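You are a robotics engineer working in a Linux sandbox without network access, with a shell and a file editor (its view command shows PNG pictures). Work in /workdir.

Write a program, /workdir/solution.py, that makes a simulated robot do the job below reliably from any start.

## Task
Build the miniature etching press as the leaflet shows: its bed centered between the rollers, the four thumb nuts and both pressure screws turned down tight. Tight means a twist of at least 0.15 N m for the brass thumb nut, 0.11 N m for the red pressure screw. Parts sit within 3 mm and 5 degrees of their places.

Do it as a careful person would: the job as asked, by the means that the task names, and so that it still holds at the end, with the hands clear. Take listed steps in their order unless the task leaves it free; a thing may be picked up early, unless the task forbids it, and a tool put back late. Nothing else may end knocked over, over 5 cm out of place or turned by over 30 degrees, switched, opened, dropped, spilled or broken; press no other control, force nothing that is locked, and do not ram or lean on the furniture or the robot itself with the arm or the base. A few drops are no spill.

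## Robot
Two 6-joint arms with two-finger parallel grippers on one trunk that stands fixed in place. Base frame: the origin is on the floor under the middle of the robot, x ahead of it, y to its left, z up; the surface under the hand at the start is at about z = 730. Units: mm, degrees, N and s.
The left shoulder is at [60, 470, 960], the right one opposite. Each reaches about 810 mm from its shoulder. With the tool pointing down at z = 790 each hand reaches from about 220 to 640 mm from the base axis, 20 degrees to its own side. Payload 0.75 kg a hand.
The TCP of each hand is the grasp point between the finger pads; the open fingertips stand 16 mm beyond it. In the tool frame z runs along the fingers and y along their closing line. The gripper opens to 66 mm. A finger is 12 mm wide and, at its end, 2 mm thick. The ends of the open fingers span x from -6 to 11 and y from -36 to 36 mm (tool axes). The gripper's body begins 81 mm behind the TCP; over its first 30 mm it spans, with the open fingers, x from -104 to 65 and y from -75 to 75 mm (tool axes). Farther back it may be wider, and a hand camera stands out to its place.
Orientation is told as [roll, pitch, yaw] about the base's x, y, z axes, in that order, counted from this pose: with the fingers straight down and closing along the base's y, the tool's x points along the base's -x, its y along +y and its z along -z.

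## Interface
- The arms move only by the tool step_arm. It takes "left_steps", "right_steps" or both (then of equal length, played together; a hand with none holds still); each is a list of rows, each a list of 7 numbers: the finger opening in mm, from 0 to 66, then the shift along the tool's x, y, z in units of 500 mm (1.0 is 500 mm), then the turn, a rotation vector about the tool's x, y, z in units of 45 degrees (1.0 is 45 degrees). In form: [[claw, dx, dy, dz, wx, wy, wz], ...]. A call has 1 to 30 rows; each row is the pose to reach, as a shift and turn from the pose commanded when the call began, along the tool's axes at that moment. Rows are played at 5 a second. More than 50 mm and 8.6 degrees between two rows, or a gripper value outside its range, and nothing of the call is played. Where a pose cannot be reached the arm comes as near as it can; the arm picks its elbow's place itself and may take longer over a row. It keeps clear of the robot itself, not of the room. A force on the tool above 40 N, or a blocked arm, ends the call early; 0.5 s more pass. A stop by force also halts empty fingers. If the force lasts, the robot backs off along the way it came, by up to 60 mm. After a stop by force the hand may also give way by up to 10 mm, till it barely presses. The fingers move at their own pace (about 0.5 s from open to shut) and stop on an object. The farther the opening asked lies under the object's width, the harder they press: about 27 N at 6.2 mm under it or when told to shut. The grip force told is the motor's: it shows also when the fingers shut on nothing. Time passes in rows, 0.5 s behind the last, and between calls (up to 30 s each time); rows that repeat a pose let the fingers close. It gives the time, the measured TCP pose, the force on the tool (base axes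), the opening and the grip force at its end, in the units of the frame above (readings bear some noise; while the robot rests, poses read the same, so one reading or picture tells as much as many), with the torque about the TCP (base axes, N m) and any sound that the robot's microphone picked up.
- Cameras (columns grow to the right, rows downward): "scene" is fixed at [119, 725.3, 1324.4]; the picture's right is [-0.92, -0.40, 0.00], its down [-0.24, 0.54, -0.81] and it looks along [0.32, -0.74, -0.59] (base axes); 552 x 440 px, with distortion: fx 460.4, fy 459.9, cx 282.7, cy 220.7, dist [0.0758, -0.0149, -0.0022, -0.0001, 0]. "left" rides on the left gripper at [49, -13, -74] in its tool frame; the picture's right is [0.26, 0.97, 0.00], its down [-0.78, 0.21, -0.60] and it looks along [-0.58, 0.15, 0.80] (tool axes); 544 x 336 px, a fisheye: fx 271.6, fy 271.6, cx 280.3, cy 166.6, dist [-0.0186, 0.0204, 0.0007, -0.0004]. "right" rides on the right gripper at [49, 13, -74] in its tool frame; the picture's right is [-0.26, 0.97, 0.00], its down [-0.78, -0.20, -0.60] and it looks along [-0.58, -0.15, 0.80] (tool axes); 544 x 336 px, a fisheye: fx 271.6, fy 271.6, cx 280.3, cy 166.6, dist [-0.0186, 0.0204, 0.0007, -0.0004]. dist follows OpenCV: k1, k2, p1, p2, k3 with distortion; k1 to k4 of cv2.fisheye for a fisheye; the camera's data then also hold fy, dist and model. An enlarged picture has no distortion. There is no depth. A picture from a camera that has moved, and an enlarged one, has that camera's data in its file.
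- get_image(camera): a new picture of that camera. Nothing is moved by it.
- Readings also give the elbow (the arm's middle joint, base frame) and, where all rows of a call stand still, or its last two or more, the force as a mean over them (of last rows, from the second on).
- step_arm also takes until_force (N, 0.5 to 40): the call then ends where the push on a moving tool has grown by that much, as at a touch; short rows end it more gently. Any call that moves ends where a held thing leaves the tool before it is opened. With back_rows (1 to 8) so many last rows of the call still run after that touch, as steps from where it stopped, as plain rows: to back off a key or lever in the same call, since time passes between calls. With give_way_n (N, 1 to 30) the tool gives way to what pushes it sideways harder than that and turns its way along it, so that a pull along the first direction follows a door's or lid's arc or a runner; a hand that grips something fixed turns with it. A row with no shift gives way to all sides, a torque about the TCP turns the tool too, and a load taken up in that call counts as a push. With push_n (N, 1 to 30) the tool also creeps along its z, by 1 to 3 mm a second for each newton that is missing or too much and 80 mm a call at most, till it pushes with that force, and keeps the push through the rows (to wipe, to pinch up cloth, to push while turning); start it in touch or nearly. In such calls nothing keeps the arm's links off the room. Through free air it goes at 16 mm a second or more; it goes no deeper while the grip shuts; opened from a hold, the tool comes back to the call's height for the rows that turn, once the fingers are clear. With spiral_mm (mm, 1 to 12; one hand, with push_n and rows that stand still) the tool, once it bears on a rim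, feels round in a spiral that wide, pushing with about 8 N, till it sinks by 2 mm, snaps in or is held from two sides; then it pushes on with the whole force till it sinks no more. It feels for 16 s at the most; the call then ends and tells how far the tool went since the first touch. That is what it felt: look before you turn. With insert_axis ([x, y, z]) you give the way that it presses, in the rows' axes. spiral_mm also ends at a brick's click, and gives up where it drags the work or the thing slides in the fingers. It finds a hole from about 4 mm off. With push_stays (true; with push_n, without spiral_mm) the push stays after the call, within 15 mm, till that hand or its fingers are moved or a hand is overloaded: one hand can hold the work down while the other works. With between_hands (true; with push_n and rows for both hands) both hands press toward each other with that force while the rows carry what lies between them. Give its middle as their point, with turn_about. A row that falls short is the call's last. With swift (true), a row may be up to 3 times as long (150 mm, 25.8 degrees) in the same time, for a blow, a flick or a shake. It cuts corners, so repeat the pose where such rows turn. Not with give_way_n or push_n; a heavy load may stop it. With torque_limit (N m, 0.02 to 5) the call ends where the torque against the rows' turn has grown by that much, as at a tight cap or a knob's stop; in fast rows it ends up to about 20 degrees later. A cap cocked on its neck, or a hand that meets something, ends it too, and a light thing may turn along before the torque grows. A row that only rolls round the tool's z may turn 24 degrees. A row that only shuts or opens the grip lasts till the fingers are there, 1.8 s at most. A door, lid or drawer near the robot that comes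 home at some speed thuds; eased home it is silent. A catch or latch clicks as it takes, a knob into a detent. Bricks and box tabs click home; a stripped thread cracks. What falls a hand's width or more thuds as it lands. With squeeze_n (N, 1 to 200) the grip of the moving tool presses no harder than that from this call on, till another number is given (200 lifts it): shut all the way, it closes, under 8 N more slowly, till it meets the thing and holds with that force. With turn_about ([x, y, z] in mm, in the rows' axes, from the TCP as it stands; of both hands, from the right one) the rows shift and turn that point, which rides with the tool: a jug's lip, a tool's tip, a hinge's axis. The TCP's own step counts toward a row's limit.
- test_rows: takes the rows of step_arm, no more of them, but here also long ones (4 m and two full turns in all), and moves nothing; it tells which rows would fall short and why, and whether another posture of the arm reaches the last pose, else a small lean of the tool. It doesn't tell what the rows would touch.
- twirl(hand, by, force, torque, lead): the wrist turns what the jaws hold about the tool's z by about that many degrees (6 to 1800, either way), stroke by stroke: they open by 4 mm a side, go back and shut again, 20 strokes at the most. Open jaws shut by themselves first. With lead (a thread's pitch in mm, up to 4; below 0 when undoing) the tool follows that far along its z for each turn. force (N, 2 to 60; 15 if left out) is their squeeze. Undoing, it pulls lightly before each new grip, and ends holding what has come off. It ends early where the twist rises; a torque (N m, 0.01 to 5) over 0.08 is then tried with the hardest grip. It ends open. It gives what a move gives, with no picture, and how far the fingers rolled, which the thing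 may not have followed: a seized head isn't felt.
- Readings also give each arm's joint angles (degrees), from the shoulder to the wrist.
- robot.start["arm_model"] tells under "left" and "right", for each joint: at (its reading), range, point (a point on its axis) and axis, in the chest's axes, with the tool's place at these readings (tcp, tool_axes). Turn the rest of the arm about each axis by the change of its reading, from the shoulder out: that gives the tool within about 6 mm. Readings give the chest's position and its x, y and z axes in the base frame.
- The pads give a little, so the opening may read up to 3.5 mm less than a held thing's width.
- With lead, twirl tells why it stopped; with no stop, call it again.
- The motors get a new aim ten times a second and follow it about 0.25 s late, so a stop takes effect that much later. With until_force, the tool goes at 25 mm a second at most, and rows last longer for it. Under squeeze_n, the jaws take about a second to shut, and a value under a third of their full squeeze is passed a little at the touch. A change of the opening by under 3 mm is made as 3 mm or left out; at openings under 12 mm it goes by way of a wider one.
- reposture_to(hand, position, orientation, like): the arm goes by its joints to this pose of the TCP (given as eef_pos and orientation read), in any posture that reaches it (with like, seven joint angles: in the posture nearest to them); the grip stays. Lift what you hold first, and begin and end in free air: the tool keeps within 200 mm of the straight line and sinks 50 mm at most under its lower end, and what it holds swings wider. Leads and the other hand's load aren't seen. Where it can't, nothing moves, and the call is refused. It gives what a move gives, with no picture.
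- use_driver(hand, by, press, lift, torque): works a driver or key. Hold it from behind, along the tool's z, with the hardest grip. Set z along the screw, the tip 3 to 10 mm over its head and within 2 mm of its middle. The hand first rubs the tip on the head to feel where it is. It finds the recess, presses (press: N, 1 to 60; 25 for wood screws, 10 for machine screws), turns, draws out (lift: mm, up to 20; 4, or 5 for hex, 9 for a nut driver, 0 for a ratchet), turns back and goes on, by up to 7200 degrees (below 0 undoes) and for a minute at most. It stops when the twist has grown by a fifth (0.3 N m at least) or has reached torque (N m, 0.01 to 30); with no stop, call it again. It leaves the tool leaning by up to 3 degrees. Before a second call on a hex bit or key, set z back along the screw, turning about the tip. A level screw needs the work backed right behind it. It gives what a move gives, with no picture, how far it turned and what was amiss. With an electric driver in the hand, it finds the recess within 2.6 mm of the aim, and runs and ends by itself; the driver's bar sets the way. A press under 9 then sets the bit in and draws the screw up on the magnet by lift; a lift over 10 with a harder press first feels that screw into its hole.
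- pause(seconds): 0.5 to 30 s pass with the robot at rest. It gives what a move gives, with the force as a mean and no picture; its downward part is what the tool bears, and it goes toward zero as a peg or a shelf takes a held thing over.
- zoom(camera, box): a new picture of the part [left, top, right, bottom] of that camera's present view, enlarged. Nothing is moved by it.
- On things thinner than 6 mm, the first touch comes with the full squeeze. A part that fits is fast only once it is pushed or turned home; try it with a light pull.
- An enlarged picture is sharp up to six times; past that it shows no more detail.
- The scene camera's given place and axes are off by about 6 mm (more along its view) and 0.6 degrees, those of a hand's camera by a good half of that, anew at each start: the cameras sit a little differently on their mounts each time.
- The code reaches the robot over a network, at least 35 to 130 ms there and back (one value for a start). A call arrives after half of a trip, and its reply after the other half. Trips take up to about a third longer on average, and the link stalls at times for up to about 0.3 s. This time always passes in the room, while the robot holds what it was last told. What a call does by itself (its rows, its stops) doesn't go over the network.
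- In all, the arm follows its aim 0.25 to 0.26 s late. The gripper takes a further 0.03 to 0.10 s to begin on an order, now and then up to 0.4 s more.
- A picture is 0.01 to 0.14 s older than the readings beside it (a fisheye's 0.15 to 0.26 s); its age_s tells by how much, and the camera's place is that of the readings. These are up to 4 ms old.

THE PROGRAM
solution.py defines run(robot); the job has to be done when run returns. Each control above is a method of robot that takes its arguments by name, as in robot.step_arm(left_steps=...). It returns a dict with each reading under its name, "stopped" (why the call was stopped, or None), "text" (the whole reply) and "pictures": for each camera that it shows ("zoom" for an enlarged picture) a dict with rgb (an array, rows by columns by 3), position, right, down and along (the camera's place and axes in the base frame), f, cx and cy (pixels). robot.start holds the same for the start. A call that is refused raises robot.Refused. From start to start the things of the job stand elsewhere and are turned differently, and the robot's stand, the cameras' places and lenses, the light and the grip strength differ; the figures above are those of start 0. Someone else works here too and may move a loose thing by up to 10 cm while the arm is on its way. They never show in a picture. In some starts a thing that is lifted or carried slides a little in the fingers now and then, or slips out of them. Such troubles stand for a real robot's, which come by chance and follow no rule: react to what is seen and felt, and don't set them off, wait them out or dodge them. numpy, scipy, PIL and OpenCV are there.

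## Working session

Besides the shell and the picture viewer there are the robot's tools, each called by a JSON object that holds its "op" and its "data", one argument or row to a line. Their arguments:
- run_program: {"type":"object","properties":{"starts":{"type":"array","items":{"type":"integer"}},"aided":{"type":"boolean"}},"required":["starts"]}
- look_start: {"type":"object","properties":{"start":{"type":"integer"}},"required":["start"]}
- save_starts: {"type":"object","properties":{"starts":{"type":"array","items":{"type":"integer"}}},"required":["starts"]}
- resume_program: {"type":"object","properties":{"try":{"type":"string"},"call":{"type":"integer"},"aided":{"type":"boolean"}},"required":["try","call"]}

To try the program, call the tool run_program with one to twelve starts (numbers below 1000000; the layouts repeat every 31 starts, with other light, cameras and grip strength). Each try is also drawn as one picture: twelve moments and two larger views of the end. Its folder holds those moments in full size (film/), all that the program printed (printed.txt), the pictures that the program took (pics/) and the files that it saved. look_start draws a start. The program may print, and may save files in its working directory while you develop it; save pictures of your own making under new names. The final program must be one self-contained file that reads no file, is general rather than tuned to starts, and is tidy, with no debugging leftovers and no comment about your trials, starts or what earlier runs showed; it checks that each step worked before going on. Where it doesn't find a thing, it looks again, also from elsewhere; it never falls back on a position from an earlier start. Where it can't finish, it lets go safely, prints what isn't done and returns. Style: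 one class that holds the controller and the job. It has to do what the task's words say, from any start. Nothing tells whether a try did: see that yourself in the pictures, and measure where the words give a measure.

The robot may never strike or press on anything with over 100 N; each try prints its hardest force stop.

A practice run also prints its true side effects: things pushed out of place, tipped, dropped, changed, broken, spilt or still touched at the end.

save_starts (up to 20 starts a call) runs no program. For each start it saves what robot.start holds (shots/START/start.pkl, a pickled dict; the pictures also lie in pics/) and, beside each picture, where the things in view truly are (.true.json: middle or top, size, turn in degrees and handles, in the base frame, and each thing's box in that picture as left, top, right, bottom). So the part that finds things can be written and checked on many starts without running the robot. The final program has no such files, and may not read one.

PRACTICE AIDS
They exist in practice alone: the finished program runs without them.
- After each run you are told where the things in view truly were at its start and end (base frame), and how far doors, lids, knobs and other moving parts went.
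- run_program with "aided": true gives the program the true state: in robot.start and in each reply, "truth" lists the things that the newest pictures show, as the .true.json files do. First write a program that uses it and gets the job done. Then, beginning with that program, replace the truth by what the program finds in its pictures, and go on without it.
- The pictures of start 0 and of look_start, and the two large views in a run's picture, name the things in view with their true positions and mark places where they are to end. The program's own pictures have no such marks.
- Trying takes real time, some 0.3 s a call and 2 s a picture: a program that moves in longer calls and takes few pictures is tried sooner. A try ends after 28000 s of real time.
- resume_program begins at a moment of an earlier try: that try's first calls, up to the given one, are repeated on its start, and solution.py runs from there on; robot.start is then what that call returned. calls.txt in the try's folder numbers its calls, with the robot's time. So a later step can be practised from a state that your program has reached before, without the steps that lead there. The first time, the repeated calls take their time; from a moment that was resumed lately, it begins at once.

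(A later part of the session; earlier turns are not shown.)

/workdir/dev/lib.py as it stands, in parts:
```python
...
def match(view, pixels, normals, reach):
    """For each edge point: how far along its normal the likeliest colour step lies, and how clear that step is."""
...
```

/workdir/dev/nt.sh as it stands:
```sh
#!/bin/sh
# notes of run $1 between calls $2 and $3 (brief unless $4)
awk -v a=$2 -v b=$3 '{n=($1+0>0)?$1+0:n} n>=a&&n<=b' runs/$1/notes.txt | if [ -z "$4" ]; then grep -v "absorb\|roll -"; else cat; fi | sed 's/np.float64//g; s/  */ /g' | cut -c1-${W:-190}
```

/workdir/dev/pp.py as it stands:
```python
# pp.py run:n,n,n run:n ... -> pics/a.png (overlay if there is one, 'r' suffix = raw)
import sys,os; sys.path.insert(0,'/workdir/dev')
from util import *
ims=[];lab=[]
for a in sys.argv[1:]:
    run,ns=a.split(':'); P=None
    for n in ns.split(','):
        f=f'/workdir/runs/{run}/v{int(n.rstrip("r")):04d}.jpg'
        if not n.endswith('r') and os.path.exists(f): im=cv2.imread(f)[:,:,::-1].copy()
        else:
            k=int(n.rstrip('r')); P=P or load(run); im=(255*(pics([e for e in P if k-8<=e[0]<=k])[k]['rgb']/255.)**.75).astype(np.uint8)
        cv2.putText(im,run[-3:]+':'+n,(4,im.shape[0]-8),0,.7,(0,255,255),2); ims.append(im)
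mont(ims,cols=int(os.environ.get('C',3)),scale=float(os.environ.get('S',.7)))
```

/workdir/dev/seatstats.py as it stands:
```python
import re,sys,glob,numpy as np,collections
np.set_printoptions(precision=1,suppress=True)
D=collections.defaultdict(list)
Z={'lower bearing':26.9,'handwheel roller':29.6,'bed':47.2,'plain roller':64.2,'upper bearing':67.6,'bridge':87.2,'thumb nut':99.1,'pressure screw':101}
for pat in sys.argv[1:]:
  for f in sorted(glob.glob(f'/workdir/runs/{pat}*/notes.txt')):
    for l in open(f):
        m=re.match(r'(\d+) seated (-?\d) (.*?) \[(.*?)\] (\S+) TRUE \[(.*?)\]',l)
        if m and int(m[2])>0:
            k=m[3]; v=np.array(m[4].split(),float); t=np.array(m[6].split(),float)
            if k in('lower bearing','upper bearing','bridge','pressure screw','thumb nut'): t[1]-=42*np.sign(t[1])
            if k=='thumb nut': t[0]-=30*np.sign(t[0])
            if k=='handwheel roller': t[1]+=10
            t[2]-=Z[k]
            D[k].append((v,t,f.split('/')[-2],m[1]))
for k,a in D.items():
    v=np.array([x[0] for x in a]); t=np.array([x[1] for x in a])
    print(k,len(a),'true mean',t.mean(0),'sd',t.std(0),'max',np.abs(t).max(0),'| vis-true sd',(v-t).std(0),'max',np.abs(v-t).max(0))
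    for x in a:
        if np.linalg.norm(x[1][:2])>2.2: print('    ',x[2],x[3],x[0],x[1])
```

{"op": "run_program", "data": {
  "starts": [62,64,65,66,68,69,70,74,75,78,110,112],
  "aided": true
}}

```text
start 62: the program ran to its end; ended at 1596 s after 1048 calls; force stops 0; side effects: none; picture: runs/045_start62/film.png
truly, at the start (base frame, mm): handwheel roller middle [567.0, -182.0, 755.0], turned -78.0 degrees; miniature press bed middle [525.0, 153.0, 734.0], turned -96.0 degrees; plain steel roller middle [631.0, -158.0, 755.0], turned -78.0 degrees; brass lower bearing middle [387.0, -50.0, 739.0], turned -52.0 degrees; black upper bearing middle [461.0, 235.0, 741.0], turned 49.0 degrees; press bridge middle [509.0, 373.0, 736.0], turned 41.0 degrees; brass lower bearing middle [623.0, 229.0, 739.0], turned 142.0 degrees; black upper bearing middle [547.0, 237.0, 741.0], turned -111.0 degrees; press bridge middle [367.0, 377.0, 736.0], turned -75.0 degrees; brass thumb nut middle [458.0, -87.0, 737.0], turned -87.0 degrees; brass thumb nut middle [347.0, -114.0, 737.0], turned -63.0 degrees; red pressure screw middle [482.0, -220.0, 758.0], turned -107.0 degrees; brass thumb nut middle [387.0, -219.0, 737.0], turned -67.0 degrees; brass thumb nut middle [333.0, -214.0, 737.0], turned -107.0 degrees; red pressure screw middle [467.0, -270.0, 758.0], turned -107.0 degrees; screw block middle [475.0, -245.0, 741.0], turned -107.0 degrees
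truly, at the end (base frame, mm): handwheel roller middle [322.0, -30.0, 759.0], turned -84.0 degrees; miniature press bed middle [321.0, -20.0, 776.0], turned -84.0 degrees; plain steel roller middle [320.0, -20.0, 793.0], turned -84.0 degrees; brass lower bearing middle [326.0, -61.0, 756.0], turned -84.0 degrees; black upper bearing middle [325.0, -62.0, 796.0], turned 96.0 degrees; press bridge middle [316.0, 22.0, 817.0], turned 96.0 degrees; brass lower bearing middle [317.0, 22.0, 756.0], turned 96.0 degrees; black upper bearing middle [316.0, 22.0, 796.0], turned -84.0 degrees; press bridge middle [325.0, -62.0, 817.0], turned 96.0 degrees; brass thumb nut middle [346.0, 25.0, 828.0], turned 162.0 degrees; brass thumb nut middle [286.0, 19.0, 827.0], turned 161.0 degrees; red pressure screw middle [316.0, 22.0, 830.0], turned 140.0 degrees; brass thumb nut middle [354.0, -58.0, 828.0], turned 17.0 degrees; brass thumb nut middle [295.0, -64.0, 827.0], turned -91.0 degrees; red pressure screw middle [325.0, -62.0, 830.0], turned -40.0 degrees; screw block middle [476.0, -244.0, 741.0], turned -105.0 degrees
475 once more: the bridge is not where it was

start 64: the program ran to its end; ended at 1525 s after 979 calls; force stops 0; side effects: none; picture: runs/045_start64/film.png
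truly, at the start (base frame, mm): handwheel roller middle [479.0, -267.0, 755.0], turned -80.0 degrees; miniature press bed middle [483.0, 118.0, 734.0], turned -97.0 degrees; plain steel roller middle [544.0, -244.0, 755.0], turned -80.0 degrees; brass lower bearing middle [427.0, 201.0, 739.0], turned 143.0 degrees; black upper bearing middle [582.0, 249.0, 741.0], turned -118.0 degrees; press bridge middle [310.0, -46.0, 736.0], turned -52.0 degrees; brass lower bearing middle [308.0, 102.0, 739.0], turned -155.0 degrees; black upper bearing middle [637.0, 230.0, 741.0], turned 53.0 degrees; press bridge middle [511.0, 324.0, 736.0], turned 50.0 degrees; brass thumb nut middle [321.0, -177.0, 737.0], turned -97.0 degrees; brass thumb nut middle [346.0, -254.0, 737.0], turned -89.0 degrees; red pressure screw middle [521.0, -380.0, 758.0], turned -82.0 degrees; brass thumb nut middle [346.0, -307.0, 737.0], turned -69.0 degrees; brass thumb nut middle [272.0, -365.0, 737.0], turned 101.0 degrees; red pressure screw middle [528.0, -432.0, 758.0], turned -82.0 degrees; roller rest middle [510.0, -249.0, 743.0], turned -80.0 degrees
truly, at the end (base frame, mm): handwheel roller middle [304.0, -34.0, 760.0], turned -96.0 degrees; miniature press bed middle [304.0, -25.0, 777.0], turned -96.0 degrees; plain steel roller middle [305.0, -24.0, 794.0], turned -95.0 degrees; brass lower bearing middle [309.0, 17.0, 757.0], turned 85.0 degrees; black upper bearing middle [301.0, -66.0, 797.0], turned -95.0 degrees; press bridge middle [300.0, -66.0, 818.0], turned -95.0 degrees; brass lower bearing middle [300.0, -66.0, 757.0], turned -96.0 degrees; black upper bearing middle [309.0, 17.0, 797.0], turned 84.0 degrees; press bridge middle [308.0, 17.0, 818.0], turned 84.0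 degrees; brass thumb nut middle [339.0, 15.0, 829.0], turned 68.0 degrees; brass thumb nut middle [279.0, 20.0, 829.0], turned 170.0 degrees; red pressure screw middle [308.0, 17.0, 831.0], turned 166.0 degrees; brass thumb nut middle [271.0, -63.0, 829.0], turned -62.0 degrees; brass thumb nut middle [330.0, -69.0, 829.0], turned 178.0 degrees; red pressure screw middle [300.0, -66.0, 831.0], turned 7.0 degrees; screw block middle [525.0, -406.0, 741.0], turned -83.0 degrees

start 65: the program ran to its end; ended at 1890 s after 1264 calls; force stops 0; side effects: none; picture: runs/045_start65/film.png
truly, at the start (base frame, mm): handwheel roller middle [587.0, -328.0, 755.0], turned -85.0 degrees; miniature press bed middle [570.0, 10.0, 734.0], turned -83.0 degrees; plain steel roller middle [654.0, -312.0, 755.0], turned -85.0 degrees; brass lower bearing middle [425.0, 84.0, 739.0], turned 142.0 degrees; black upper bearing middle [363.0, 18.0, 741.0], turned -45.0 degrees; press bridge middle [406.0, 170.0, 736.0], turned 113.0 degrees; brass lower bearing middle [339.0, 243.0, 739.0], turned 71.0 degrees; black upper bearing middle [486.0, 189.0, 741.0], turned -148.0 degrees; press bridge middle [627.0, 130.0, 736.0], turned 7.0 degrees; brass thumb nut middle [492.0, -292.0, 737.0], turned -121.0 degrees; brass thumb nut middle [518.0, -334.0, 737.0], turned -106.0 degrees; red pressure screw middle [492.0, -431.0, 758.0], turned -99.0 degrees; brass thumb nut middle [368.0, -335.0, 737.0], turned -69.0 degrees; brass thumb nut middle [378.0, -430.0, 737.0], turned -61.0 degrees; red pressure screw middle [483.0, -482.0, 758.0], turned -99.0 degrees; screw block middle [488.0, -456.0, 741.0], turned -99.0 degrees
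truly, at the end (base frame, mm): handwheel roller middle [333.0, -24.0, 759.0], turned -90.0 degrees; miniature press bed middle [334.0, -13.0, 776.0], turned -90.0 degrees; plain steel roller middle [332.0, -14.0, 793.0], turned -90.0 degrees; brass lower bearing middle [333.0, -56.0, 756.0], turned -90.0 degrees; black upper bearing middle [333.0, 29.0, 796.0], turned 90.0 degrees; press bridge middle [333.0, -56.0, 817.0], turned 90.0 degrees; brass lower bearing middle [334.0, 29.0, 756.0], turned 90.0 degrees; black upper bearing middle [333.0, -56.0, 796.0], turned -90.0 degrees; press bridge middle [332.0, 28.0, 817.0], turned -90.0 degrees; brass thumb nut middle [363.0, 29.0, 828.0], turned 44.0 degrees; brass thumb nut middle [303.0, -55.0, 827.0], turned -76.0 degrees; red pressure screw middle [332.0, 28.0, 830.0], turned 165.0 degrees; brass thumb nut middle [303.0, 29.0, 827.0], turned -159.0 degrees; brass thumb nut middle [363.0, -55.0, 828.0], turned 44.0 degrees; red pressure screw middle [333.0, -56.0, 830.0], turned -15.0 degrees; screw block middle [488.0, -456.0, 741.0], turned -99.0 degrees
117 STOP step_arm stopped in row 1 (right hand): the held thing left the tool; the commanded pose is now the measured one
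121 once more: stopped in row 1 (right hand): the held thing left the tool; the commanded pose is now the measured one

start 66: the program ran to its end; ended at 1687 s after 1022 calls; force stops 0; side effects: none; picture: runs/045_start66/film.png
truly, at the start (base frame, mm): handwheel roller middle [406.0, -129.0, 755.0], turned -123.0 degrees; miniature press bed middle [385.0, 214.0, 734.0], turned -59.0 degrees; plain steel roller middle [469.0, -157.0, 755.0], turned -123.0 degrees; brass lower bearing middle [368.0, 325.0, 739.0], turned -176.0 degrees; black upper bearing middle [525.0, 357.0, 741.0], turned 113.0 degrees; press bridge middle [229.0, 309.0, 736.0], turned 101.0 degrees; brass lower bearing middle [563.0, 248.0, 739.0], turned 159.0 degrees; black upper bearing middle [268.0, 374.0, 741.0], turned 120.0 degrees; press bridge middle [562.0, 87.0, 736.0], turned -3.0 degrees; brass thumb nut middle [227.0, -67.0, 737.0], turned -114.0 degrees; brass thumb nut middle [312.0, -106.0, 737.0], turned 97.0 degrees; red pressure screw middle [458.0, -303.0, 758.0], turned -118.0 degrees; brass thumb nut middle [258.0, -143.0, 737.0], turned -107.0 degrees; brass thumb nut middle [209.0, -239.0, 737.0], turned -91.0 degrees; red pressure screw middle [433.0, -349.0, 758.0], turned -118.0 degrees; roller rest middle [441.0, -137.0, 743.0], turned -123.0 degrees
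truly, at the end (base frame, mm): handwheel roller middle [294.0, -21.0, 760.0], turned -84.0 degrees; miniature press bed middle [293.0, -12.0, 777.0], turned 96.0 degrees; plain steel roller middle [293.0, -11.0, 794.0], turned -84.0 degrees; brass lower bearing middle [289.0, 30.0, 757.0], turned -84.0 degrees; black upper bearing middle [298.0, -53.0, 797.0], turned 97.0 degrees; press bridge middle [297.0, -54.0, 818.0], turned -84.0 degrees; black upper bearing middle [289.0, 30.0, 797.0], turned 96.0 degrees; press bridge middle [289.0, 30.0, 818.0], turned -84.0 degrees; brass thumb nut middle [327.0, -50.0, 829.0], turned 174.0 degrees; brass thumb nut middle [318.0, 34.0, 829.0], turned -154.0 degrees; red pressure screw middle [289.0, 30.0, 831.0], turned 144.0 degrees; brass thumb nut middle [259.0, 27.0, 829.0], turned 161.0 degrees; brass thumb nut middle [268.0, -56.0, 829.0], turned 137.0 degrees; red pressure screw middle [297.0, -54.0, 831.0], turned -37.0 degrees; screw block middle [446.0, -327.0, 741.0], turned -118.0 degrees; roller rest middle [441.0, -137.0, 743.0], turned -123.0 degrees
420 once more: the upper bearing is not where it was
581 once more: there is no room for the fingers

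start 68: the program ran to its end; ended at 1678 s after 1073 calls; force stops 0; side effects: none; picture: runs/045_start68/film.png
truly, at the start (base frame, mm): handwheel roller middle [499.0, -160.0, 755.0], turned -73.0 degrees; miniature press bed middle [516.0, 176.0, 734.0], turned -87.0 degrees; plain steel roller middle [562.0, -131.0, 755.0], turned -73.0 degrees; brass lower bearing middle [341.0, 293.0, 739.0], turned -61.0 degrees; black upper bearing middle [412.0, 298.0, 741.0], turned -156.0 degrees; press bridge middle [311.0, 165.0, 736.0], turned 37.0 degrees; brass lower bearing middle [643.0, 248.0, 739.0], turned 33.0 degrees; black upper bearing middle [486.0, 252.0, 741.0], turned 166.0 degrees; press bridge middle [580.0, 302.0, 736.0], turned 28.0 degrees; brass thumb nut middle [315.0, -29.0, 737.0], turned -109.0 degrees; brass thumb nut middle [387.0, -120.0, 737.0], turned -62.0 degrees; red pressure screw middle [480.0, -271.0, 758.0], turned -83.0 degrees; brass thumb nut middle [325.0, -183.0, 737.0], turned -81.0 degrees; brass thumb nut middle [411.0, -297.0, 737.0], turned -70.0 degrees; red pressure screw middle [487.0, -323.0, 758.0], turned -83.0 degrees; miniature press frame middle [515.0, 30.0, 782.0], turned -90.0 degrees
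truly, at the end (base frame, mm): handwheel roller middle [311.0, -25.0, 759.0], turned -86.0 degrees; miniature press bed middle [310.0, -16.0, 776.0], turned -85.0 degrees; plain steel roller middle [310.0, -16.0, 792.0], turned -85.0 degrees; black upper bearing middle [307.0, 26.0, 796.0], turned -85.0 degrees; press bridge middle [313.0, -58.0, 817.0], turned 95.0 degrees; brass lower bearing middle [308.0, 26.0, 756.0], turned -85.0 degrees; black upper bearing middle [313.0, -58.0, 796.0], turned 95.0 degrees; press bridge middle [306.0, 26.0, 817.0], turned 94.0 degrees; brass thumb nut middle [343.0, -55.0, 828.0], turned -67.0 degrees; brass thumb nut middle [336.0, 29.0, 828.0], turned 96.0 degrees; red pressure screw middle [306.0, 26.0, 830.0], turned 154.0 degrees; brass thumb nut middle [277.0, 24.0, 827.0], turned -179.0 degrees; brass thumb nut middle [283.0, -60.0, 827.0], turned -48.0 degrees; red pressure screw middle [312.0, -58.0, 830.0], turned -5.0 degrees; screw block middle [484.0, -297.0, 741.0], turned -84.0 degrees; roller rest middle [523.0, -140.0, 743.0], turned -73.0 degrees
246 once more: the lower bearing is not where it was

start 69: the program ran to its end; ended at 1893 s after 1209 calls; force stops 0; side effects: none; picture: runs/045_start69/film.png
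truly, at the start (base frame, mm): handwheel roller middle [572.0, -225.0, 755.0], turned -90.0 degrees; miniature press bed middle [525.0, 167.0, 734.0], turned -93.0 degrees; plain steel roller middle [640.0, -215.0, 755.0], turned -90.0 degrees; brass lower bearing middle [595.0, 275.0, 739.0], turned 38.0 degrees; black upper bearing middle [680.0, 246.0, 741.0], turned -134.0 degrees; press bridge middle [334.0, 172.0, 736.0], turned -29.0 degrees; brass lower bearing middle [426.0, 87.0, 739.0], turned 95.0 degrees; black upper bearing middle [708.0, 188.0, 741.0], turned 70.0 degrees; press bridge middle [521.0, 353.0, 736.0], turned -176.0 degrees; brass thumb nut middle [483.0, -180.0, 737.0], turned -81.0 degrees; brass thumb nut middle [338.0, -112.0, 737.0], turned -81.0 degrees; red pressure screw middle [492.0, -306.0, 758.0], turned -88.0 degrees; brass thumb nut middle [440.0, -123.0, 737.0], turned -51.0 degrees; brass thumb nut middle [418.0, -242.0, 737.0], turned -157.0 degrees; red pressure screw middle [494.0, -358.0, 758.0], turned -88.0 degrees; miniature press frame middle [515.0, -20.0, 782.0], turned -90.0 degrees
truly, at the end (base frame, mm): handwheel roller middle [315.0, -33.0, 759.0], turned -90.0 degrees; miniature press bed middle [314.0, -23.0, 776.0], turned -89.0 degrees; plain steel roller middle [315.0, -22.0, 793.0], turned -89.0 degrees; black upper bearing middle [315.0, -65.0, 796.0], turned 91.0 degrees; press bridge middle [316.0, -65.0, 817.0], turned -89.0 degrees; brass lower bearing middle [315.0, 19.0, 756.0], turned 91.0 degrees; black upper bearing middle [314.0, 20.0, 796.0], turned -89.0 degrees; press bridge middle [314.0, 19.0, 817.0], turned -90.0 degrees; brass thumb nut middle [285.0, -65.0, 827.0], turned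 -63.0 degrees; brass thumb nut middle [344.0, 19.0, 828.0], turned 22.0 degrees; red pressure screw middle [314.0, 19.0, 830.0], turned 166.0 degrees; brass thumb nut middle [284.0, 19.0, 827.0], turned -149.0 degrees; brass thumb nut middle [345.0, -65.0, 828.0], turned -80.0 degrees; red pressure screw middle [315.0, -65.0, 830.0], turned -13.0 degrees; screw block middle [494.0, -332.0, 741.0], turned -89.0 degrees; roller rest middle [601.0, -214.0, 743.0], turned -91.0 degrees
141 STOP step_arm stopped in row 4 (left hand): the held thing left the tool; the commanded pose is now the measured one
141 once more: stopped in row 4 (left hand): the held thing left the tool; the commanded pose is now the measured one
698 once more: there is no room for the fingers
721 once more: there is no room for the fingers

start 70: the program ran to its end; ended at 1739 s after 1175 calls; force stops 0; side effects: none; picture: runs/045_start70/film.png
truly, at the start (base frame, mm): handwheel roller middle [524.0, -133.0, 755.0], turned -88.0 degrees; miniature press bed middle [466.0, 239.0, 734.0], turned -93.0 degrees; plain steel roller middle [591.0, -120.0, 755.0], turned -88.0 degrees; brass lower bearing middle [617.0, 170.0, 739.0], turned 59.0 degrees; black upper bearing middle [533.0, -29.0, 741.0], turned -113.0 degrees; press bridge middle [318.0, 46.0, 736.0], turned 176.0 degrees; brass lower bearing middle [324.0, 129.0, 739.0], turned -28.0 degrees; black upper bearing middle [324.0, 269.0, 741.0], turned -85.0 degrees; press bridge middle [426.0, 364.0, 736.0], turned -91.0 degrees; brass thumb nut middle [436.0, -44.0, 737.0], turned -107.0 degrees; brass thumb nut middle [301.0, -67.0, 737.0], turned -100.0 degrees; red pressure screw middle [467.0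, -263.0, 758.0], turned -60.0 degrees; brass thumb nut middle [448.0, -142.0, 737.0], turned -78.0 degrees; brass thumb nut middle [392.0, -210.0, 737.0], turned -102.0 degrees; red pressure screw middle [493.0, -308.0, 758.0], turned -60.0 degrees; miniature press frame middle [465.0, 80.0, 782.0], turned -90.0 degrees
truly, at the end (base frame, mm): handwheel roller middle [278.0, -16.0, 759.0], turned -85.0 degrees; miniature press bed middle [277.0, -7.0, 776.0], turned 95.0 degrees; plain steel roller middle [276.0, -6.0, 793.0], turned -85.0 degrees; brass lower bearing middle [274.0, 36.0, 756.0], turned 95.0 degrees; black upper bearing middle [273.0, 35.0, 796.0], turned 95.0 degrees; press bridge middle [273.0, 36.0, 817.0], turned -85.0 degrees; black upper bearing middle [280.0, -48.0, 796.0], turned -85.0 degrees; press bridge middle [279.0, -47.0, 817.0], turned -85.0 degrees; brass thumb nut middle [303.0, 38.0, 828.0], turned 11.0 degrees; brass thumb nut middle [310.0, -45.0, 828.0], turned -46.0 degrees; red pressure screw middle [272.0, 36.0, 830.0], turned -159.0 degrees; brass thumb nut middle [243.0, 33.0, 827.0], turned -173.0 degrees; brass thumb nut middle [250.0, -51.0, 827.0], turned -77.0 degrees; red pressure screw middle [279.0, -47.0, 830.0], turned 26.0 degrees; screw block middle [480.0, -285.0, 741.0], turned -60.0 degrees
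260 STOP step_arm stopped in row 8 (left hand): the held thing left the tool; the commanded pose is now the measured one
260 once more: stopped in row 8 (left hand): the held thing left the tool; the commanded pose is now the measured one

start 74: the program ran to its end; ended at 1628 s after 1029 calls; force stops 0; side effects: none; picture: runs/045_start74/film.png
truly, at the start (base frame, mm): handwheel roller middle [445.0, -213.0, 755.0], turned -106.0 degrees; miniature press bed middle [440.0, 131.0, 734.0], turned 79.0 degrees; plain steel roller middle [513.0, -222.0, 755.0], turned -106.0 degrees; brass lower bearing middle [238.0, -39.0, 739.0], turned 57.0 degrees; black upper bearing middle [526.0, 234.0, 741.0], turned 110.0 degrees; press bridge middle [655.0, 303.0, 736.0], turned 73.0 degrees; brass lower bearing middle [271.0, 84.0, 739.0], turned -20.0 degrees; black upper bearing middle [450.0, 285.0, 741.0], turned 51.0 degrees; press bridge middle [316.0, 212.0, 736.0], turned 86.0 degrees; brass thumb nut middle [284.0, -121.0, 737.0], turned -82.0 degrees; brass thumb nut middle [219.0, -87.0, 737.0], turned 15.0 degrees; red pressure screw middle [451.0, -373.0, 758.0], turned -75.0 degrees; brass thumb nut middle [371.0, -185.0, 737.0], turned -57.0 degrees; brass thumb nut middle [314.0, -246.0, 737.0], turned 39.0 degrees; red pressure screw middle [464.0, -424.0, 758.0], turned -75.0 degrees; screw block middle [458.0, -399.0, 741.0], turned -75.0 degrees
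truly, at the end (base frame, mm): handwheel roller middle [274.0, -28.0, 760.0], turned -95.0 degrees; miniature press bed middle [276.0, -19.0, 777.0], turned -95.0 degrees; plain steel roller middle [276.0, -18.0, 794.0], turned -94.0 degrees; brass lower bearing middle [279.0, 23.0, 757.0], turned 85.0 degrees; black upper bearing middle [272.0, -60.0, 797.0], turned 86.0 degrees; press bridge middle [279.0, 23.0, 818.0], turned 85.0 degrees; black upper bearing middle [279.0, 23.0, 797.0], turned 85.0 degrees; press bridge middle [271.0, -61.0, 818.0], turned 85.0 degrees; brass thumb nut middle [309.0, 21.0, 829.0], turned 47.0 degrees; brass thumb nut middle [302.0, -63.0, 829.0], turned -38.0 degrees; red pressure screw middle [279.0, 23.0, 831.0], turned -165.0 degrees; brass thumb nut middle [249.0, 26.0, 829.0], turned -171.0 degrees; brass thumb nut middle [242.0, -58.0, 829.0], turned 33.0 degrees; red pressure screw middle [271.0, -61.0, 831.0], turned 2.0 degrees; screw block middle [459.0, -398.0, 741.0], turned -77.0 degrees; roller rest middle [481.0, -211.0, 743.0], turned -106.0 degrees
96 once more: there is no room for the fingers
105 once more: the lower bearing is not where it was
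156 once more: there is no room for the fingers
217 once more: a pose was out of reach

start 75: the program ran to its end; ended at 2037 s after 1284 calls; force stops 0; side effects: none; picture: runs/045_start75/film.png
truly, at the start (base frame, mm): handwheel roller middle [459.0, -204.0, 755.0], turned -81.0 degrees; miniature press bed middle [440.0, 115.0, 734.0], turned -90.0 degrees; plain steel roller middle [525.0, -183.0, 755.0], turned -81.0 degrees; brass lower bearing middle [374.0, 266.0, 739.0], turned 42.0 degrees; black upper bearing middle [447.0, 375.0, 741.0], turned 12.0 degrees; press bridge middle [323.0, 229.0, 736.0], turned 12.0 degrees; brass lower bearing middle [546.0, -9.0, 739.0], turned -133.0 degrees; black upper bearing middle [554.0, 221.0, 741.0], turned 172.0 degrees; press bridge middle [270.0, 90.0, 736.0], turned 87.0 degrees; brass thumb nut middle [224.0, -71.0, 737.0], turned -78.0 degrees; brass thumb nut middle [305.0, -124.0, 737.0], turned -121.0 degrees; red pressure screw middle [475.0, -340.0, 758.0], turned -53.0 degrees; brass thumb nut middle [236.0, -123.0, 737.0], turned -121.0 degrees; brass thumb nut middle [366.0, -371.0, 737.0], turned -116.0 degrees; red pressure screw middle [506.0, -382.0, 758.0], turned -53.0 degrees; roller rest middle [490.0, -186.0, 743.0], turned -81.0 degrees
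truly, at the end (base frame, mm): handwheel roller middle [276.0, -29.0, 760.0], turned -94.0 degrees; miniature press bed middle [279.0, -18.0, 777.0], turned 86.0 degrees; plain steel roller middle [278.0, -17.0, 794.0], turned -94.0 degrees; black upper bearing middle [281.0, 24.0, 797.0], turned 86.0 degrees; press bridge middle [275.0, -59.0, 818.0], turned 86.0 degrees; brass lower bearing middle [281.0, 24.0, 757.0], turned -94.0 degrees; black upper bearing middle [275.0, -60.0, 797.0], turned -94.0 degrees; press bridge middle [280.0, 23.0, 818.0], turned -94.0 degrees; brass thumb nut middle [304.0, -62.0, 829.0], turned -154.0 degrees; brass thumb nut middle [311.0, 22.0, 829.0], turned 15.0 degrees; red pressure screw middle [280.0, 23.0, 831.0], turned -151.0 degrees; brass thumb nut middle [251.0, 26.0, 829.0], turned -22.0 degrees; brass thumb nut middle [245.0, -57.0, 829.0], turned -95.0 degrees; red pressure screw middle [275.0, -59.0, 831.0], turned 13.0 degrees; screw block middle [492.0, -361.0, 741.0], turned -54.0 degrees; roller rest middle [489.0, -187.0, 743.0], turned -81.0 degrees
302 once more: the fingers met something
344 once more: the fingers met something
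440 once more: the lower bearing is not where it was

start 78: the program ran to its end; ended at 1624 s after 1029 calls; force stops 0; side effects: none; picture: runs/045_start78/film.png
truly, at the start (base frame, mm): handwheel roller middle [495.0, -195.0, 755.0], turned -77.0 degrees; miniature press bed middle [563.0, 165.0, 734.0], turned 33.0 degrees; plain steel roller middle [559.0, -170.0, 755.0], turned -77.0 degrees; brass lower bearing middle [361.0, -58.0, 739.0], turned 11.0 degrees; black upper bearing middle [638.0, 311.0, 741.0], turned -79.0 degrees; press bridge middle [385.0, -110.0, 736.0], turned 97.0 degrees; brass lower bearing middle [442.0, 264.0, 739.0], turned 7.0 degrees; black upper bearing middle [443.0, 132.0, 741.0], turned -60.0 degrees; press bridge middle [490.0, 380.0, 736.0], turned 67.0 degrees; brass thumb nut middle [318.0, -47.0, 737.0], turned -127.0 degrees; brass thumb nut middle [389.0, -152.0, 737.0], turned -95.0 degrees; red pressure screw middle [480.0, -336.0, 758.0], turned -96.0 degrees; brass thumb nut middle [319.0, -191.0, 737.0], turned -87.0 degrees; brass thumb nut middle [414.0, -208.0, 737.0], turned -118.0 degrees; red pressure screw middle [475.0, -388.0, 758.0], turned -96.0 degrees; miniature press frame middle [515.0, -20.0, 782.0], turned -90.0 degrees
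truly, at the end (base frame, mm): handwheel roller middle [313.0, -28.0, 759.0], turned -88.0 degrees; miniature press bed middle [311.0, -17.0, 776.0], turned 92.0 degrees; plain steel roller middle [312.0, -17.0, 792.0], turned -88.0 degrees; black upper bearing middle [311.0, 25.0, 796.0], turned -88.0 degrees; press bridge middle [313.0, -58.0, 817.0], turned 93.0 degrees; brass lower bearing middle [312.0, 25.0, 756.0], turned 92.0 degrees; black upper bearing middle [314.0, -59.0, 796.0], turned -88.0 degrees; press bridge middle [311.0, 25.0, 817.0], turned 92.0 degrees; brass thumb nut middle [343.0, -57.0, 828.0], turned -76.0 degrees; brass thumb nut middle [341.0, 27.0, 828.0], turned 59.0 degrees; red pressure screw middle [311.0, 25.0, 830.0], turned 160.0 degrees; brass thumb nut middle [281.0, 25.0, 827.0], turned 171.0 degrees; red pressure screw middle [313.0, -58.0, 830.0], turned -21.0 degrees; screw block middle [479.0, -362.0, 741.0], turned -96.0 degrees; roller rest middle [521.0, -178.0, 743.0], turned -77.0 degrees
369 once more: the plain roller isn't down in its place

start 110: the program ran to its end; ended at 1727 s after 1112 calls; force stops 0; side effects: none; picture: runs/045_start110/film.png
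truly, at the start (base frame, mm): handwheel roller middle [513.0, -171.0, 755.0], turned -90.0 degrees; miniature press bed middle [534.0, 159.0, 734.0], turned -91.0 degrees; plain steel roller middle [581.0, -161.0, 755.0], turned -90.0 degrees; brass lower bearing middle [658.0, 262.0, 739.0], turned 102.0 degrees; black upper bearing middle [594.0, 2.0, 741.0], turned 168.0 degrees; press bridge middle [528.0, 292.0, 736.0], turned 85.0 degrees; brass lower bearing middle [391.0, 267.0, 739.0], turned 175.0 degrees; black upper bearing middle [332.0, 78.0, 741.0], turned 12.0 degrees; press bridge middle [346.0, 354.0, 736.0], turned -85.0 degrees; brass thumb nut middle [289.0, -74.0, 737.0], turned -62.0 degrees; brass thumb nut middle [361.0, -156.0, 737.0], turned -106.0 degrees; red pressure screw middle [451.0, -321.0, 758.0], turned -103.0 degrees; brass thumb nut middle [270.0, -185.0, 737.0], turned 24.0 degrees; brass thumb nut middle [365.0, -249.0, 737.0], turned -122.0 degrees; red pressure screw middle [440.0, -372.0, 758.0], turned -103.0 degrees; miniature press frame middle [465.0, 30.0, 782.0], turned -90.0 degrees
truly, at the end (base frame, mm): handwheel roller middle [306.0, -24.0, 760.0], turned -84.0 degrees; miniature press bed middle [304.0, -15.0, 777.0], turned -84.0 degrees; plain steel roller middle [305.0, -15.0, 794.0], turned -84.0 degrees; brass lower bearing middle [300.0, 28.0, 757.0], turned -84.0 degrees; black upper bearing middle [301.0, 28.0, 797.0], turned 96.0 degrees; press bridge middle [309.0, -56.0, 818.0], turned 96.0 degrees; brass lower bearing middle [309.0, -56.0, 757.0], turned -84.0 degrees; black upper bearing middle [309.0, -56.0, 797.0], turned 96.0 degrees; press bridge middle [300.0, 27.0, 818.0], turned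 -84.0 degrees; brass thumb nut middle [339.0, -53.0, 829.0], turned 3.0 degrees; brass thumb nut middle [330.0, 31.0, 829.0], turned 57.0 degrees; red pressure screw middle [300.0, 27.0, 831.0], turned 149.0 degrees; brass thumb nut middle [271.0, 25.0, 829.0], turned -91.0 degrees; brass thumb nut middle [279.0, -59.0, 829.0], turned -98.0 degrees; red pressure screw middle [309.0, -56.0, 831.0], turned -20.0 degrees; screw block middle [446.0, -347.0, 741.0], turned -102.0 degrees
453 once more: the plain roller isn't down in its place

start 112: the program ran to its end; ended at 1649 s after 1085 calls; force stops 0; side effects: none; picture: runs/045_start112/film.png
truly, at the start (base frame, mm): handwheel roller middle [571.0, -123.0, 755.0], turned -97.0 degrees; miniature press bed middle [510.0, 218.0, 734.0], turned -71.0 degrees; plain steel roller middle [639.0, -122.0, 755.0], turned -97.0 degrees; brass lower bearing middle [550.0, 417.0, 739.0], turned -67.0 degrees; black upper bearing middle [662.0, 381.0, 741.0], turned -59.0 degrees; press bridge middle [446.0, 366.0, 736.0], turned 93.0 degrees; brass lower bearing middle [607.0, 326.0, 739.0], turned -1.0 degrees; black upper bearing middle [690.0, 285.0, 741.0], turned 43.0 degrees; press bridge middle [354.0, 158.0, 736.0], turned 137.0 degrees; brass thumb nut middle [351.0, 88.0, 737.0], turned -77.0 degrees; brass thumb nut middle [436.0, -18.0, 737.0], turned 46.0 degrees; red pressure screw middle [460.0, -170.0, 739.0], turned -35.0 degrees; brass thumb nut middle [372.0, -127.0, 737.0], turned -70.0 degrees; brass thumb nut middle [351.0, -220.0, 737.0], turned -68.0 degrees; red pressure screw middle [466.0, -267.0, 758.0], turned -84.0 degrees; screw block middle [464.0, -241.0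, 741.0], turned -85.0 degrees
truly, at the end (base frame, mm): handwheel roller middle [310.0, -23.0, 759.0], turned -86.0 degrees; miniature press bed middle [309.0, -15.0, 776.0], turned -86.0 degrees; plain steel roller middle [308.0, -15.0, 792.0], turned -86.0 degrees; brass lower bearing middle [306.0, 28.0, 756.0], turned -86.0 degrees; black upper bearing middle [312.0, -56.0, 796.0], turned -86.0 degrees; press bridge middle [311.0, -56.0, 817.0], turned 94.0 degrees; brass lower bearing middle [312.0, -56.0, 756.0], turned 94.0 degrees; black upper bearing middle [305.0, 27.0, 796.0], turned -86.0 degrees; press bridge middle [304.0, 27.0, 817.0], turned -86.0 degrees; brass thumb nut middle [341.0, -53.0, 828.0], turned 7.0 degrees; brass thumb nut middle [335.0, 30.0, 828.0], turned -125.0 degrees; red pressure screw middle [304.0, 27.0, 830.0], turned -118.0 degrees; brass thumb nut middle [275.0, 26.0, 827.0], turned -163.0 degrees; brass thumb nut middle [281.0, -58.0, 827.0], turned -63.0 degrees; red pressure screw middle [311.0, -56.0, 830.0], turned -25.0 degrees; screw block middle [463.0, -241.0, 741.0], turned -86.0 degrees
```

```bash
cd /workdir; cat > dev/tight.py <<'EOF'
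import re,sys,glob,numpy as np
np.set_printoptions(precision=2,suppress=True,linewidth=200)
A={'thumb nut':[],'pressure screw':[]}; F=[]
for pat in sys.argv[1:]:
  for f in sorted(glob.glob(f'/workdir/runs/{pat}*/notes.txt')):
    for l in open(f):
        m=re.match(r'(\d+) tighten (\w+) (thumb nut|pressure screw) (\S+) idle \[(.*?)\] \[(.*?)\]',l)
        if m:
            v=np.array(m[6].split(),float); i=np.array(m[5].split(),float)
            if m[2]=='True': A[m[3]].append((v.max(),np.sort(v)[-2],v[-1],i.mean(),float(m[4])==0))
            else: F.append((f.split('/')[-2],m[1],m[3],m[4],i,v))
for k,a in A.items():
    a=np.array(a); print(k,len(a),'full grip',a[:,4].sum())
    for j,n in enumerate(('peak','second','last','idle')): print('  ',n,np.percentile(a[:,j],[0,5,25,50,75,95,100]))
for f in F: print(*f)
EOF
python3 dev/tight.py 044 045; grep -h SOUND runs/04[45]_start*/notes.txt | cut -c1-150 | sed -E 's/^[0-9]+//' | sort | uniq -c; python3 dev/seatstats.py 045 | grep -v "^    "
```

```text
thumb nut 84 full grip 84.0
   peak [0.18 0.22 0.26 0.29 0.33 0.39 0.42]
   second [0.18 0.19 0.21 0.25 0.29 0.35 0.4 ]
   last [0.04 0.11 0.21 0.28 0.31 0.38 0.42]
   idle [0.04 0.06 0.08 0.09 0.1  0.13 0.14]
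pressure screw 42 full grip 0.0
   peak [0.15 0.18 0.21 0.24 0.26 0.29 0.31]
   second [0.13 0.14 0.18 0.2  0.22 0.24 0.27]
   last [0.11 0.12 0.16 0.2  0.24 0.29 0.29]
   idle [0.04 0.07 0.08 0.09 0.11 0.12 0.12]
044_start81 707 thumb nut 0 [0.1  0.05 0.11] [ 0.01  0.02  0.12  0.09  0.15 -0.03 -0.08 -0.02 -0.02 -0.01]
045_start65 806 thumb nut 0 [0.13 0.11 0.05] [ 0.12  0.16  0.08  0.15  0.07 -0.02 -0.08  0.  ]
045_start65 848 thumb nut 0 [0.11 0.11 0.04] [ 0.27  0.08  0.08  0.13  0.14 -0.01 -0.1  -0.01]
045_start65 1025 thumb nut 0 [0.11 0.08 0.17] [ 0.23  0.16  0.05  0.1   0.17  0.15 -0.16 -0.13]
045_start70 933 thumb nut 0 [0.11 0.13 0.09] [ 0.02  0.08  0.06  0.08  0.09 -0.06  0.05  0.    0.34]
045_start70 1022 thumb nut 0 [0.1  0.06 0.05] [0.06 0.12 0.03 0.16 0.24 0.18 0.17 0.12 0.11]
lower bearing 24 true mean [ 0.3 -0.3 -0.5] sd [0.5 0.5 0.5] max [1.2 1.2 0.9] | vis-true sd [0.5 0.6 0.8] max [1.2 1.5 2.1]
handwheel roller 12 true mean [-0.  -0.  -0.2] sd [0.5 0.7 0.5] max [0.8 1.1 0.6] | vis-true sd [0.4 0.4 0.6] max [1.  0.8 1. ]
bed 24 true mean [-0.3 -0.3 -0.8] sd [0.7 0.5 0.5] max [1.9 1.1 1.2] | vis-true sd [0.6 0.5 0.7] max [1.5 0.9 1.6]
plain roller 24 true mean [-0.3  0.1 -0.8] sd [1.  0.9 0.5] max [2.  2.1 1.2] | vis-true sd [0.5 0.8 1.3] max [1.2 1.8 2.6]
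upper bearing 24 true mean [-0.1 -0.1 -1.1] sd [0.5 0.4 0.7] max [1.2 1.  1.6] | vis-true sd [0.4 0.5 0.6] max [1.1 1.1 2.2]
bridge 24 true mean [-0.5 -0.6  0.3] sd [0.6 0.5 0.5] max [1.6 1.3 0.8] | vis-true sd [0.6 0.5 0.6] max [1.2 0.8 1.1]
thumb nut 48 true mean [-0.5  0.1 -1. ] sd [0.5 0.4 0.8] max [1.7 1.  2.1] | vis-true sd [0.6 0.5 1. ] max [1.9 1.4 4.2]
pressure screw 24 true mean [-0.9 -0.4 -0.6] sd [0.6 0.6 0.5] max [2.1 1.3 1. ] | vis-true sd [0.8 0.7 1. ] max [2.5 2.  4. ]
```

```bash
cd /workdir && for r in "75 285 345" "65 105 123" "78 350 372" "110 435 455" ; do set -- $r; echo "== $1"; W=150 dev/nt.sh 045_start$1 $2 $3 | grep -v "hop err\|see frame\|let go\|rest options\| rise \|roll 6\| held "; done
```

```text
== 75
285 sink 10.1 short 6.8 moved [ 4.35 -4.01 -3.4 ] F [-5.3, 2.6, 12.7]
290 see lower bearing s0.72 n337 t0.95 b0.05 [-4.95 -0.69 -4.31 0.46 -4.71 1.36]
290 put at [480. 280. 744.]
290 -- take left lower bearing [487.29 279.22 744. ] cost 11.6 tilt 50 t 395.4
294 see lower bearing s0.60 n543 t0.96 b0.02 [ 0.55 -0.95 1.75 0.54 -0.57 1.07]
297 see lower bearing s0.60 n653 t0.96 b0.03 [ 0.27 0.14 0.22 -0.18 1.61 -0.34]
299 see lower bearing s0.59 n579 t0.96 b0.04 [ 2.44 0.19 0.43 0.2 -0.34 0.2 ]
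302 sink 17.8 short 5.1 moved [ 3.36 1.11 -12.65] F [-15.9, 5.0, 31.9]
302 !!!! FAILED RuntimeError('the fingers met something') t 416.9 ['lay', 'fetch', 'relay', 'take', 'take', 'grip', 'close_in']
305 -- take left lower bearing [487.32 280.1 744. ] cost 11.6 tilt 50 t 422.9
308 see lower bearing s0.69 n560 t0.96 b0.02 [ 0.15 0.31 0.73 -0.06 0.07 -0.24]
311 see lower bearing s0.61 n656 t0.94 b0.04 [ 0.74 -0.47 -0.1 -0.07 1.48 0.15]
313 see lower bearing s0.61 n614 t0.94 b0.05 [1.87 0.22 0.32 0.27 1.02 0.39]
318 sink 20.3 short 2.2 moved [ 2.34 1.24 -18.16] F [-13.0, 3.9, 25.9]
321 -- aside lower bearing
327 sink 8.7 short 6.5 moved [ 3.98 -1.97 -2.23] F [-7.2, 5.0, 13.4]
332 see lower bearing s0.78 n472 t0.93 b0.07 [-0.35 -0.02 -0.11 -0.75 -0.33 1.14]
332 put at [480. 280. 744.]
332 -- take left lower bearing [484.43 282.89 744. ] cost 11.7 tilt 50 t 461.9
336 see lower bearing s0.69 n551 t0.96 b0.02 [ 3.32 0.52 5.97 0.21 1.08 -0. ]
339 see lower bearing s0.55 n601 t0.95 b0.04 [ 0.07 0.62 -0.2 -0.45 0.68 0.35]
341 see lower bearing s0.62 n590 t0.96 b0.04 [-0.84 -0.34 0.46 -0.12 -1.12 0.24]
344 sink 19.6 short 3.5 moved [ 2.07 1.12 -16.15] F [-13.2, 4.6, 26.5]
344 !!!! FAILED RuntimeError('the fingers met something') t 481.9 ['lay', 'fetch', 'relay', 'take', 'take', 'grip', 'close_in']
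== 65
121 NOT SEEN frame s0.48 n506 t0.84 b0.03 [16.29 -6.25 0.33 0.35 -0.56 23.17]
== 78
358 sink 4.0 short -0.4 moved [ 0.3 -0.16 -4.42] F [0.4, 2.1, -0.5]
358 inserted [-0.42 -0.68 0.62 -0.49 -0. 0.05]
364 see_seated True s0.88 plain roller [-3.89 -0.11 64.6 ] tilt 1.0
369 see_seated True s0.84 plain roller [-3.85 -0.31 63.97] tilt 1.4
369 seated -2 plain roller [-3.85 -0.31 -0.23] 1.4 TRUE [-4. 0.9 63. ]
369 !!!! FAILED RuntimeError("the plain roller isn't down in its place") t 486.5 ['lay', 'confirm']
371 -- take right plain roller [308.19 -9.13 793.97] cost 0.0 tilt 1 t 488.9
== 110
442 sink 3.4 short -0.5 moved [-0.02 -0.4 -3.9 ] F [-1.3, -1.4, 0.8]
442 inserted [-0.35 -0.25 0.46 -0.1 -0.01 0.07]
448 see_seated True s0.90 plain roller [ 3.41 -0.08 64.38] tilt 0.9
453 see_seated True s0.89 plain roller [ 3.7 0.42 61.52] tilt 1.4
453 seated -2 plain roller [ 3.7 0.42 -2.68] 1.4 TRUE [ 4. -0.4 64. ]
453 !!!! FAILED RuntimeError("the plain roller isn't down in its place") t 612.9 ['lay', 'confirm']
455 -- take left plain roller [305.93 -9.89 791.52] cost 0.0 tilt 1 t 615.2
```

```bash
cd /workdir && for r in "75 255 290" "75 345 445"  "65 100 128" ; do set -- $r; echo "== $1"; W=130 dev/nt.sh 045_start$1 $2 $3 | grep -v "hop err\|let go\|rest options\| rise \|roll 6"; done; python3 dev/pp.py 045_start75:279,290,299,332
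```

```text
== 75
255 held lower bea s0.74 n553 change [-0.3 -0.01 -0.01 -0.03 0.69 -0.04] pos [ 1.43 0.01 10.04] w 18.5
259 sink 9.3 short 0.7 moved [ 0.47 0.14 -8.64] F [-4.1, 6.6, 8.7]
264 see lower bearing s0.70 n534 t0.89 b0.07 [-1.66 -0.19 -3.81 -0.31 7.37 0.58]
264 JUMP left lower bearing score 0.70 chi 16.8 inn [-7.04 -0.39 -7.02 0.07 7.38 0.02] [-0.44 0.13 -0.97 1.25 -1.03 1.26] 
264 put at [279.43 141.02 745.81]
264 -- take left lower bearing [285.17 135.01 745.81] cost 1.1 tilt 11 t 357.5
268 see lower bearing s0.70 n658 t0.88 b0.10 [ 2.43 -0.38 -2.49 0.74 -0.77 -0.31]
271 see lower bearing s0.68 n903 t0.88 b0.08 [-1.48 0.43 -2.18 0.5 -0.37 0.57]
273 see lower bearing s0.68 n800 t0.88 b0.08 [ 0.94 0.01 -0.55 -0.01 -8.26 0.32]
273 JUMP left lower bearing score 0.68 chi 26.6 inn [ 7.1 0.25 3.13 0.12 -8.26 0.07] [-0.44 -0.66 -0.24 1.37 0.42 1.16] 
276 sink 22.3 short -0.6 moved [ -0.32 0.21 -22.85] F [-1.5, 3.3, 2.2]
279 held lower bea s0.69 n511 change [ -2.46 -0.06 0.86 0.02 -20.25 -0.01] pos [-1.02 0.06 10.65] w 18.3
279 -- aside lower bearing
283 held lower bea s0.68 n410 change [-0.38 -0.06 -0.52 0.25 -9.7 0.18] pos [-0.99 0.12 11.29] w 18.3
285 sink 10.1 short 6.8 moved [ 4.35 -4.01 -3.4 ] F [-5.3, 2.6, 12.7]
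290 see lower bearing s0.72 n337 t0.95 b0.05 [-4.95 -0.69 -4.31 0.46 -4.71 1.36]
290 put at [480. 280. 744.]
290 -- take left lower bearing [487.29 279.22 744. ] cost 11.6 tilt 50 t 395.4
== 75
350 see frame s0.90 n598 t0.94 b0.00 [ 5.56 -5.53 8.83 -0.76 -1.09 7.28]
350 -- take left lower bearing [481.42 286.88 744. ] cost 11.7 tilt 50 t 491.6
353 see lower bearing s0.66 n624 t0.98 b0.02 [ 1.74 2.97 3.62 0.45 -1.53 1.42]
356 see lower bearing s0.60 n609 t0.93 b0.05 [ 0.6 -0.12 1.14 -1.31 -0.54 0.59]
358 see lower bearing s0.63 n614 t0.94 b0.04 [ 0.94 -0.09 0.08 0.11 -0.92 0.25]
363 sink 20.5 short 0.8 moved [ 1.54 0.73 -19.66] F [-10.8, 4.1, 22.6]
366 held lower bea s0.68 n333 change [ 0.27 0.1 -2.4 -0.94 23.83 0.08] pos [ 1.4 0.1 15.31] w 18.5
366 -- aside lower bearing
370 held lower bea s0.75 n312 change [ 3.01 0.11 -0.9 0.45 0.57 0.06] pos [ 0.87 0.19 18.41] w 18.5
374 sink 8.6 short 1.5 moved [ 4.16 -1.17 -7.07] F [-8.0, 2.5, 9.4]
379 see lower bearing s0.68 n415 t0.92 b0.07 [ 2.09 -1.13 -2.6 -2.4 0.17 -0.44]
379 put at [480. 280. 744.]
379 -- take left lower bearing [487.11 280.67 744. ] cost 11.8 tilt 50 t 533.8
383 see lower bearing s0.70 n601 t0.97 b0.02 [-0.3 -1.7 3.5 -0.14 1.98 0.24]
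386 see lower bearing s0.56 n644 t0.93 b0.04 [-0.58 0.08 0.99 -0.41 -1.18 0.08]
388 see lower bearing s0.59 n663 t0.92 b0.04 [-0.31 -0.14 0.76 -0.09 -5.47 0.01]
393 sink 20.2 short 1.1 moved [ 2. 0.38 -19.14] F [-10.4, 3.4, 21.4]
396 held lower bea s0.70 n335 change [-0.6 0.18 -3.05 -0.4 23.82 0.19] pos [ 0.73 0.18 14.4 ] w 18.5
396 -- aside lower bearing
400 held lower bea s0.69 n322 change [ 0.03 0.03 -2.43 0.34 -5.27 0.11] pos [ 2.89 0.2 15.53] w 18.5
403 sink 7.3 short 4.0 moved [ 3.76 -1.89 -3.27] F [-7.7, 3.5, 12.8]
408 see lower bearing s0.72 n446 t0.92 b0.07 [-0.6 -0.16 1.72 -0.87 -1.71 2.12]
408 put at [480. 280. 744.]
408 -- take left lower bearing [485.91 285.13 744. ] cost 11.6 tilt 50 t 576.7
412 see lower bearing s0.72 n618 t0.97 b0.01 [ 2.26 -2.42 2.86 -0.13 1.1 -1.01]
415 see lower bearing s0.55 n601 t0.94 b0.04 [-0.36 0.74 1.51 -0.28 -0.37 0.09]
417 see lower bearing s0.61 n663 t0.91 b0.04 [-0.45 -0.37 0.63 -0.52 -6.7 -0.37]
417 JUMP left lower bearing score 0.61 chi 17.9 inn [-0.45 1.21 3.55 -0.15 -6.7 -0.39] [-0.77 0.63 -2.22 1.6 1.83 -0.69] 
419 sink 19.9 short -0.4 moved [ 0.13 -0.1 -20.28] F [-3.1, 1.5, 6.2]
422 held lower bea s0.63 n451 change [ 0.08 -2.65 -1.39 0.98 7.98 0.65] pos [ 0.62 -2.65 12.58] w 18.6
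422 -- aside lower bearing
426 held lower bea s0.61 n455 change [ 0.08 -0.02 0.05 0.05 -0.63 -0.17] pos [ 0.53 -2.67 12.61] w 18.6
428 sink 13.6 short 12.2 moved [ 2.87 -2.8 -1.4 ] F [-13.3, 3.2, 24.5]
433 see lower bearing s0.67 n552 t0.95 b0.05 [ 2.5 4.3 0.16 0.94 0.91 -0.61]
433 put at [500. 320. 739.]
433 -- take left lower bearing [504.5 315.13 739. ] cost 0.1 tilt 0 t 621.4
437 see lower bearing s0.66 n413 t0.90 b0.09 [-6.72 -3.07 -2.85 -3.81 0.62 0.48]
440 NOT SEEN lower bearing s0.45 n826 t0.85 b0.14 [-1.37 -0.31 3.96 0.21 -0.98 1.2 ]
440 !!!! FAILED RuntimeError('the lower bearing is not where it was') t 634.1 ['lay', 'fetch', 'take', 'take', 'grip', 'close_in']
== 65
117 STOP stopped in row 1 (right hand): the held thing left the tool; the commanded pose is now the measured one
121 NOT SEEN frame s0.48 n506 t0.84 b0.03 [16.29 -6.25 0.33 0.35 -0.56 23.17]
121 see frame s0.91 n503 t0.91 b0.00 [28.05 -1.87 0.28 0.23 -0.94 22.43]
121 !!!! FAILED RuntimeError('stopped in row 1 (right hand): the held thing left the tool; the commanded pose is now the measured 
124 -- take left upper bearing [362.3 17.44 741. ] cost 0.1 tilt 0 t 136.6
```

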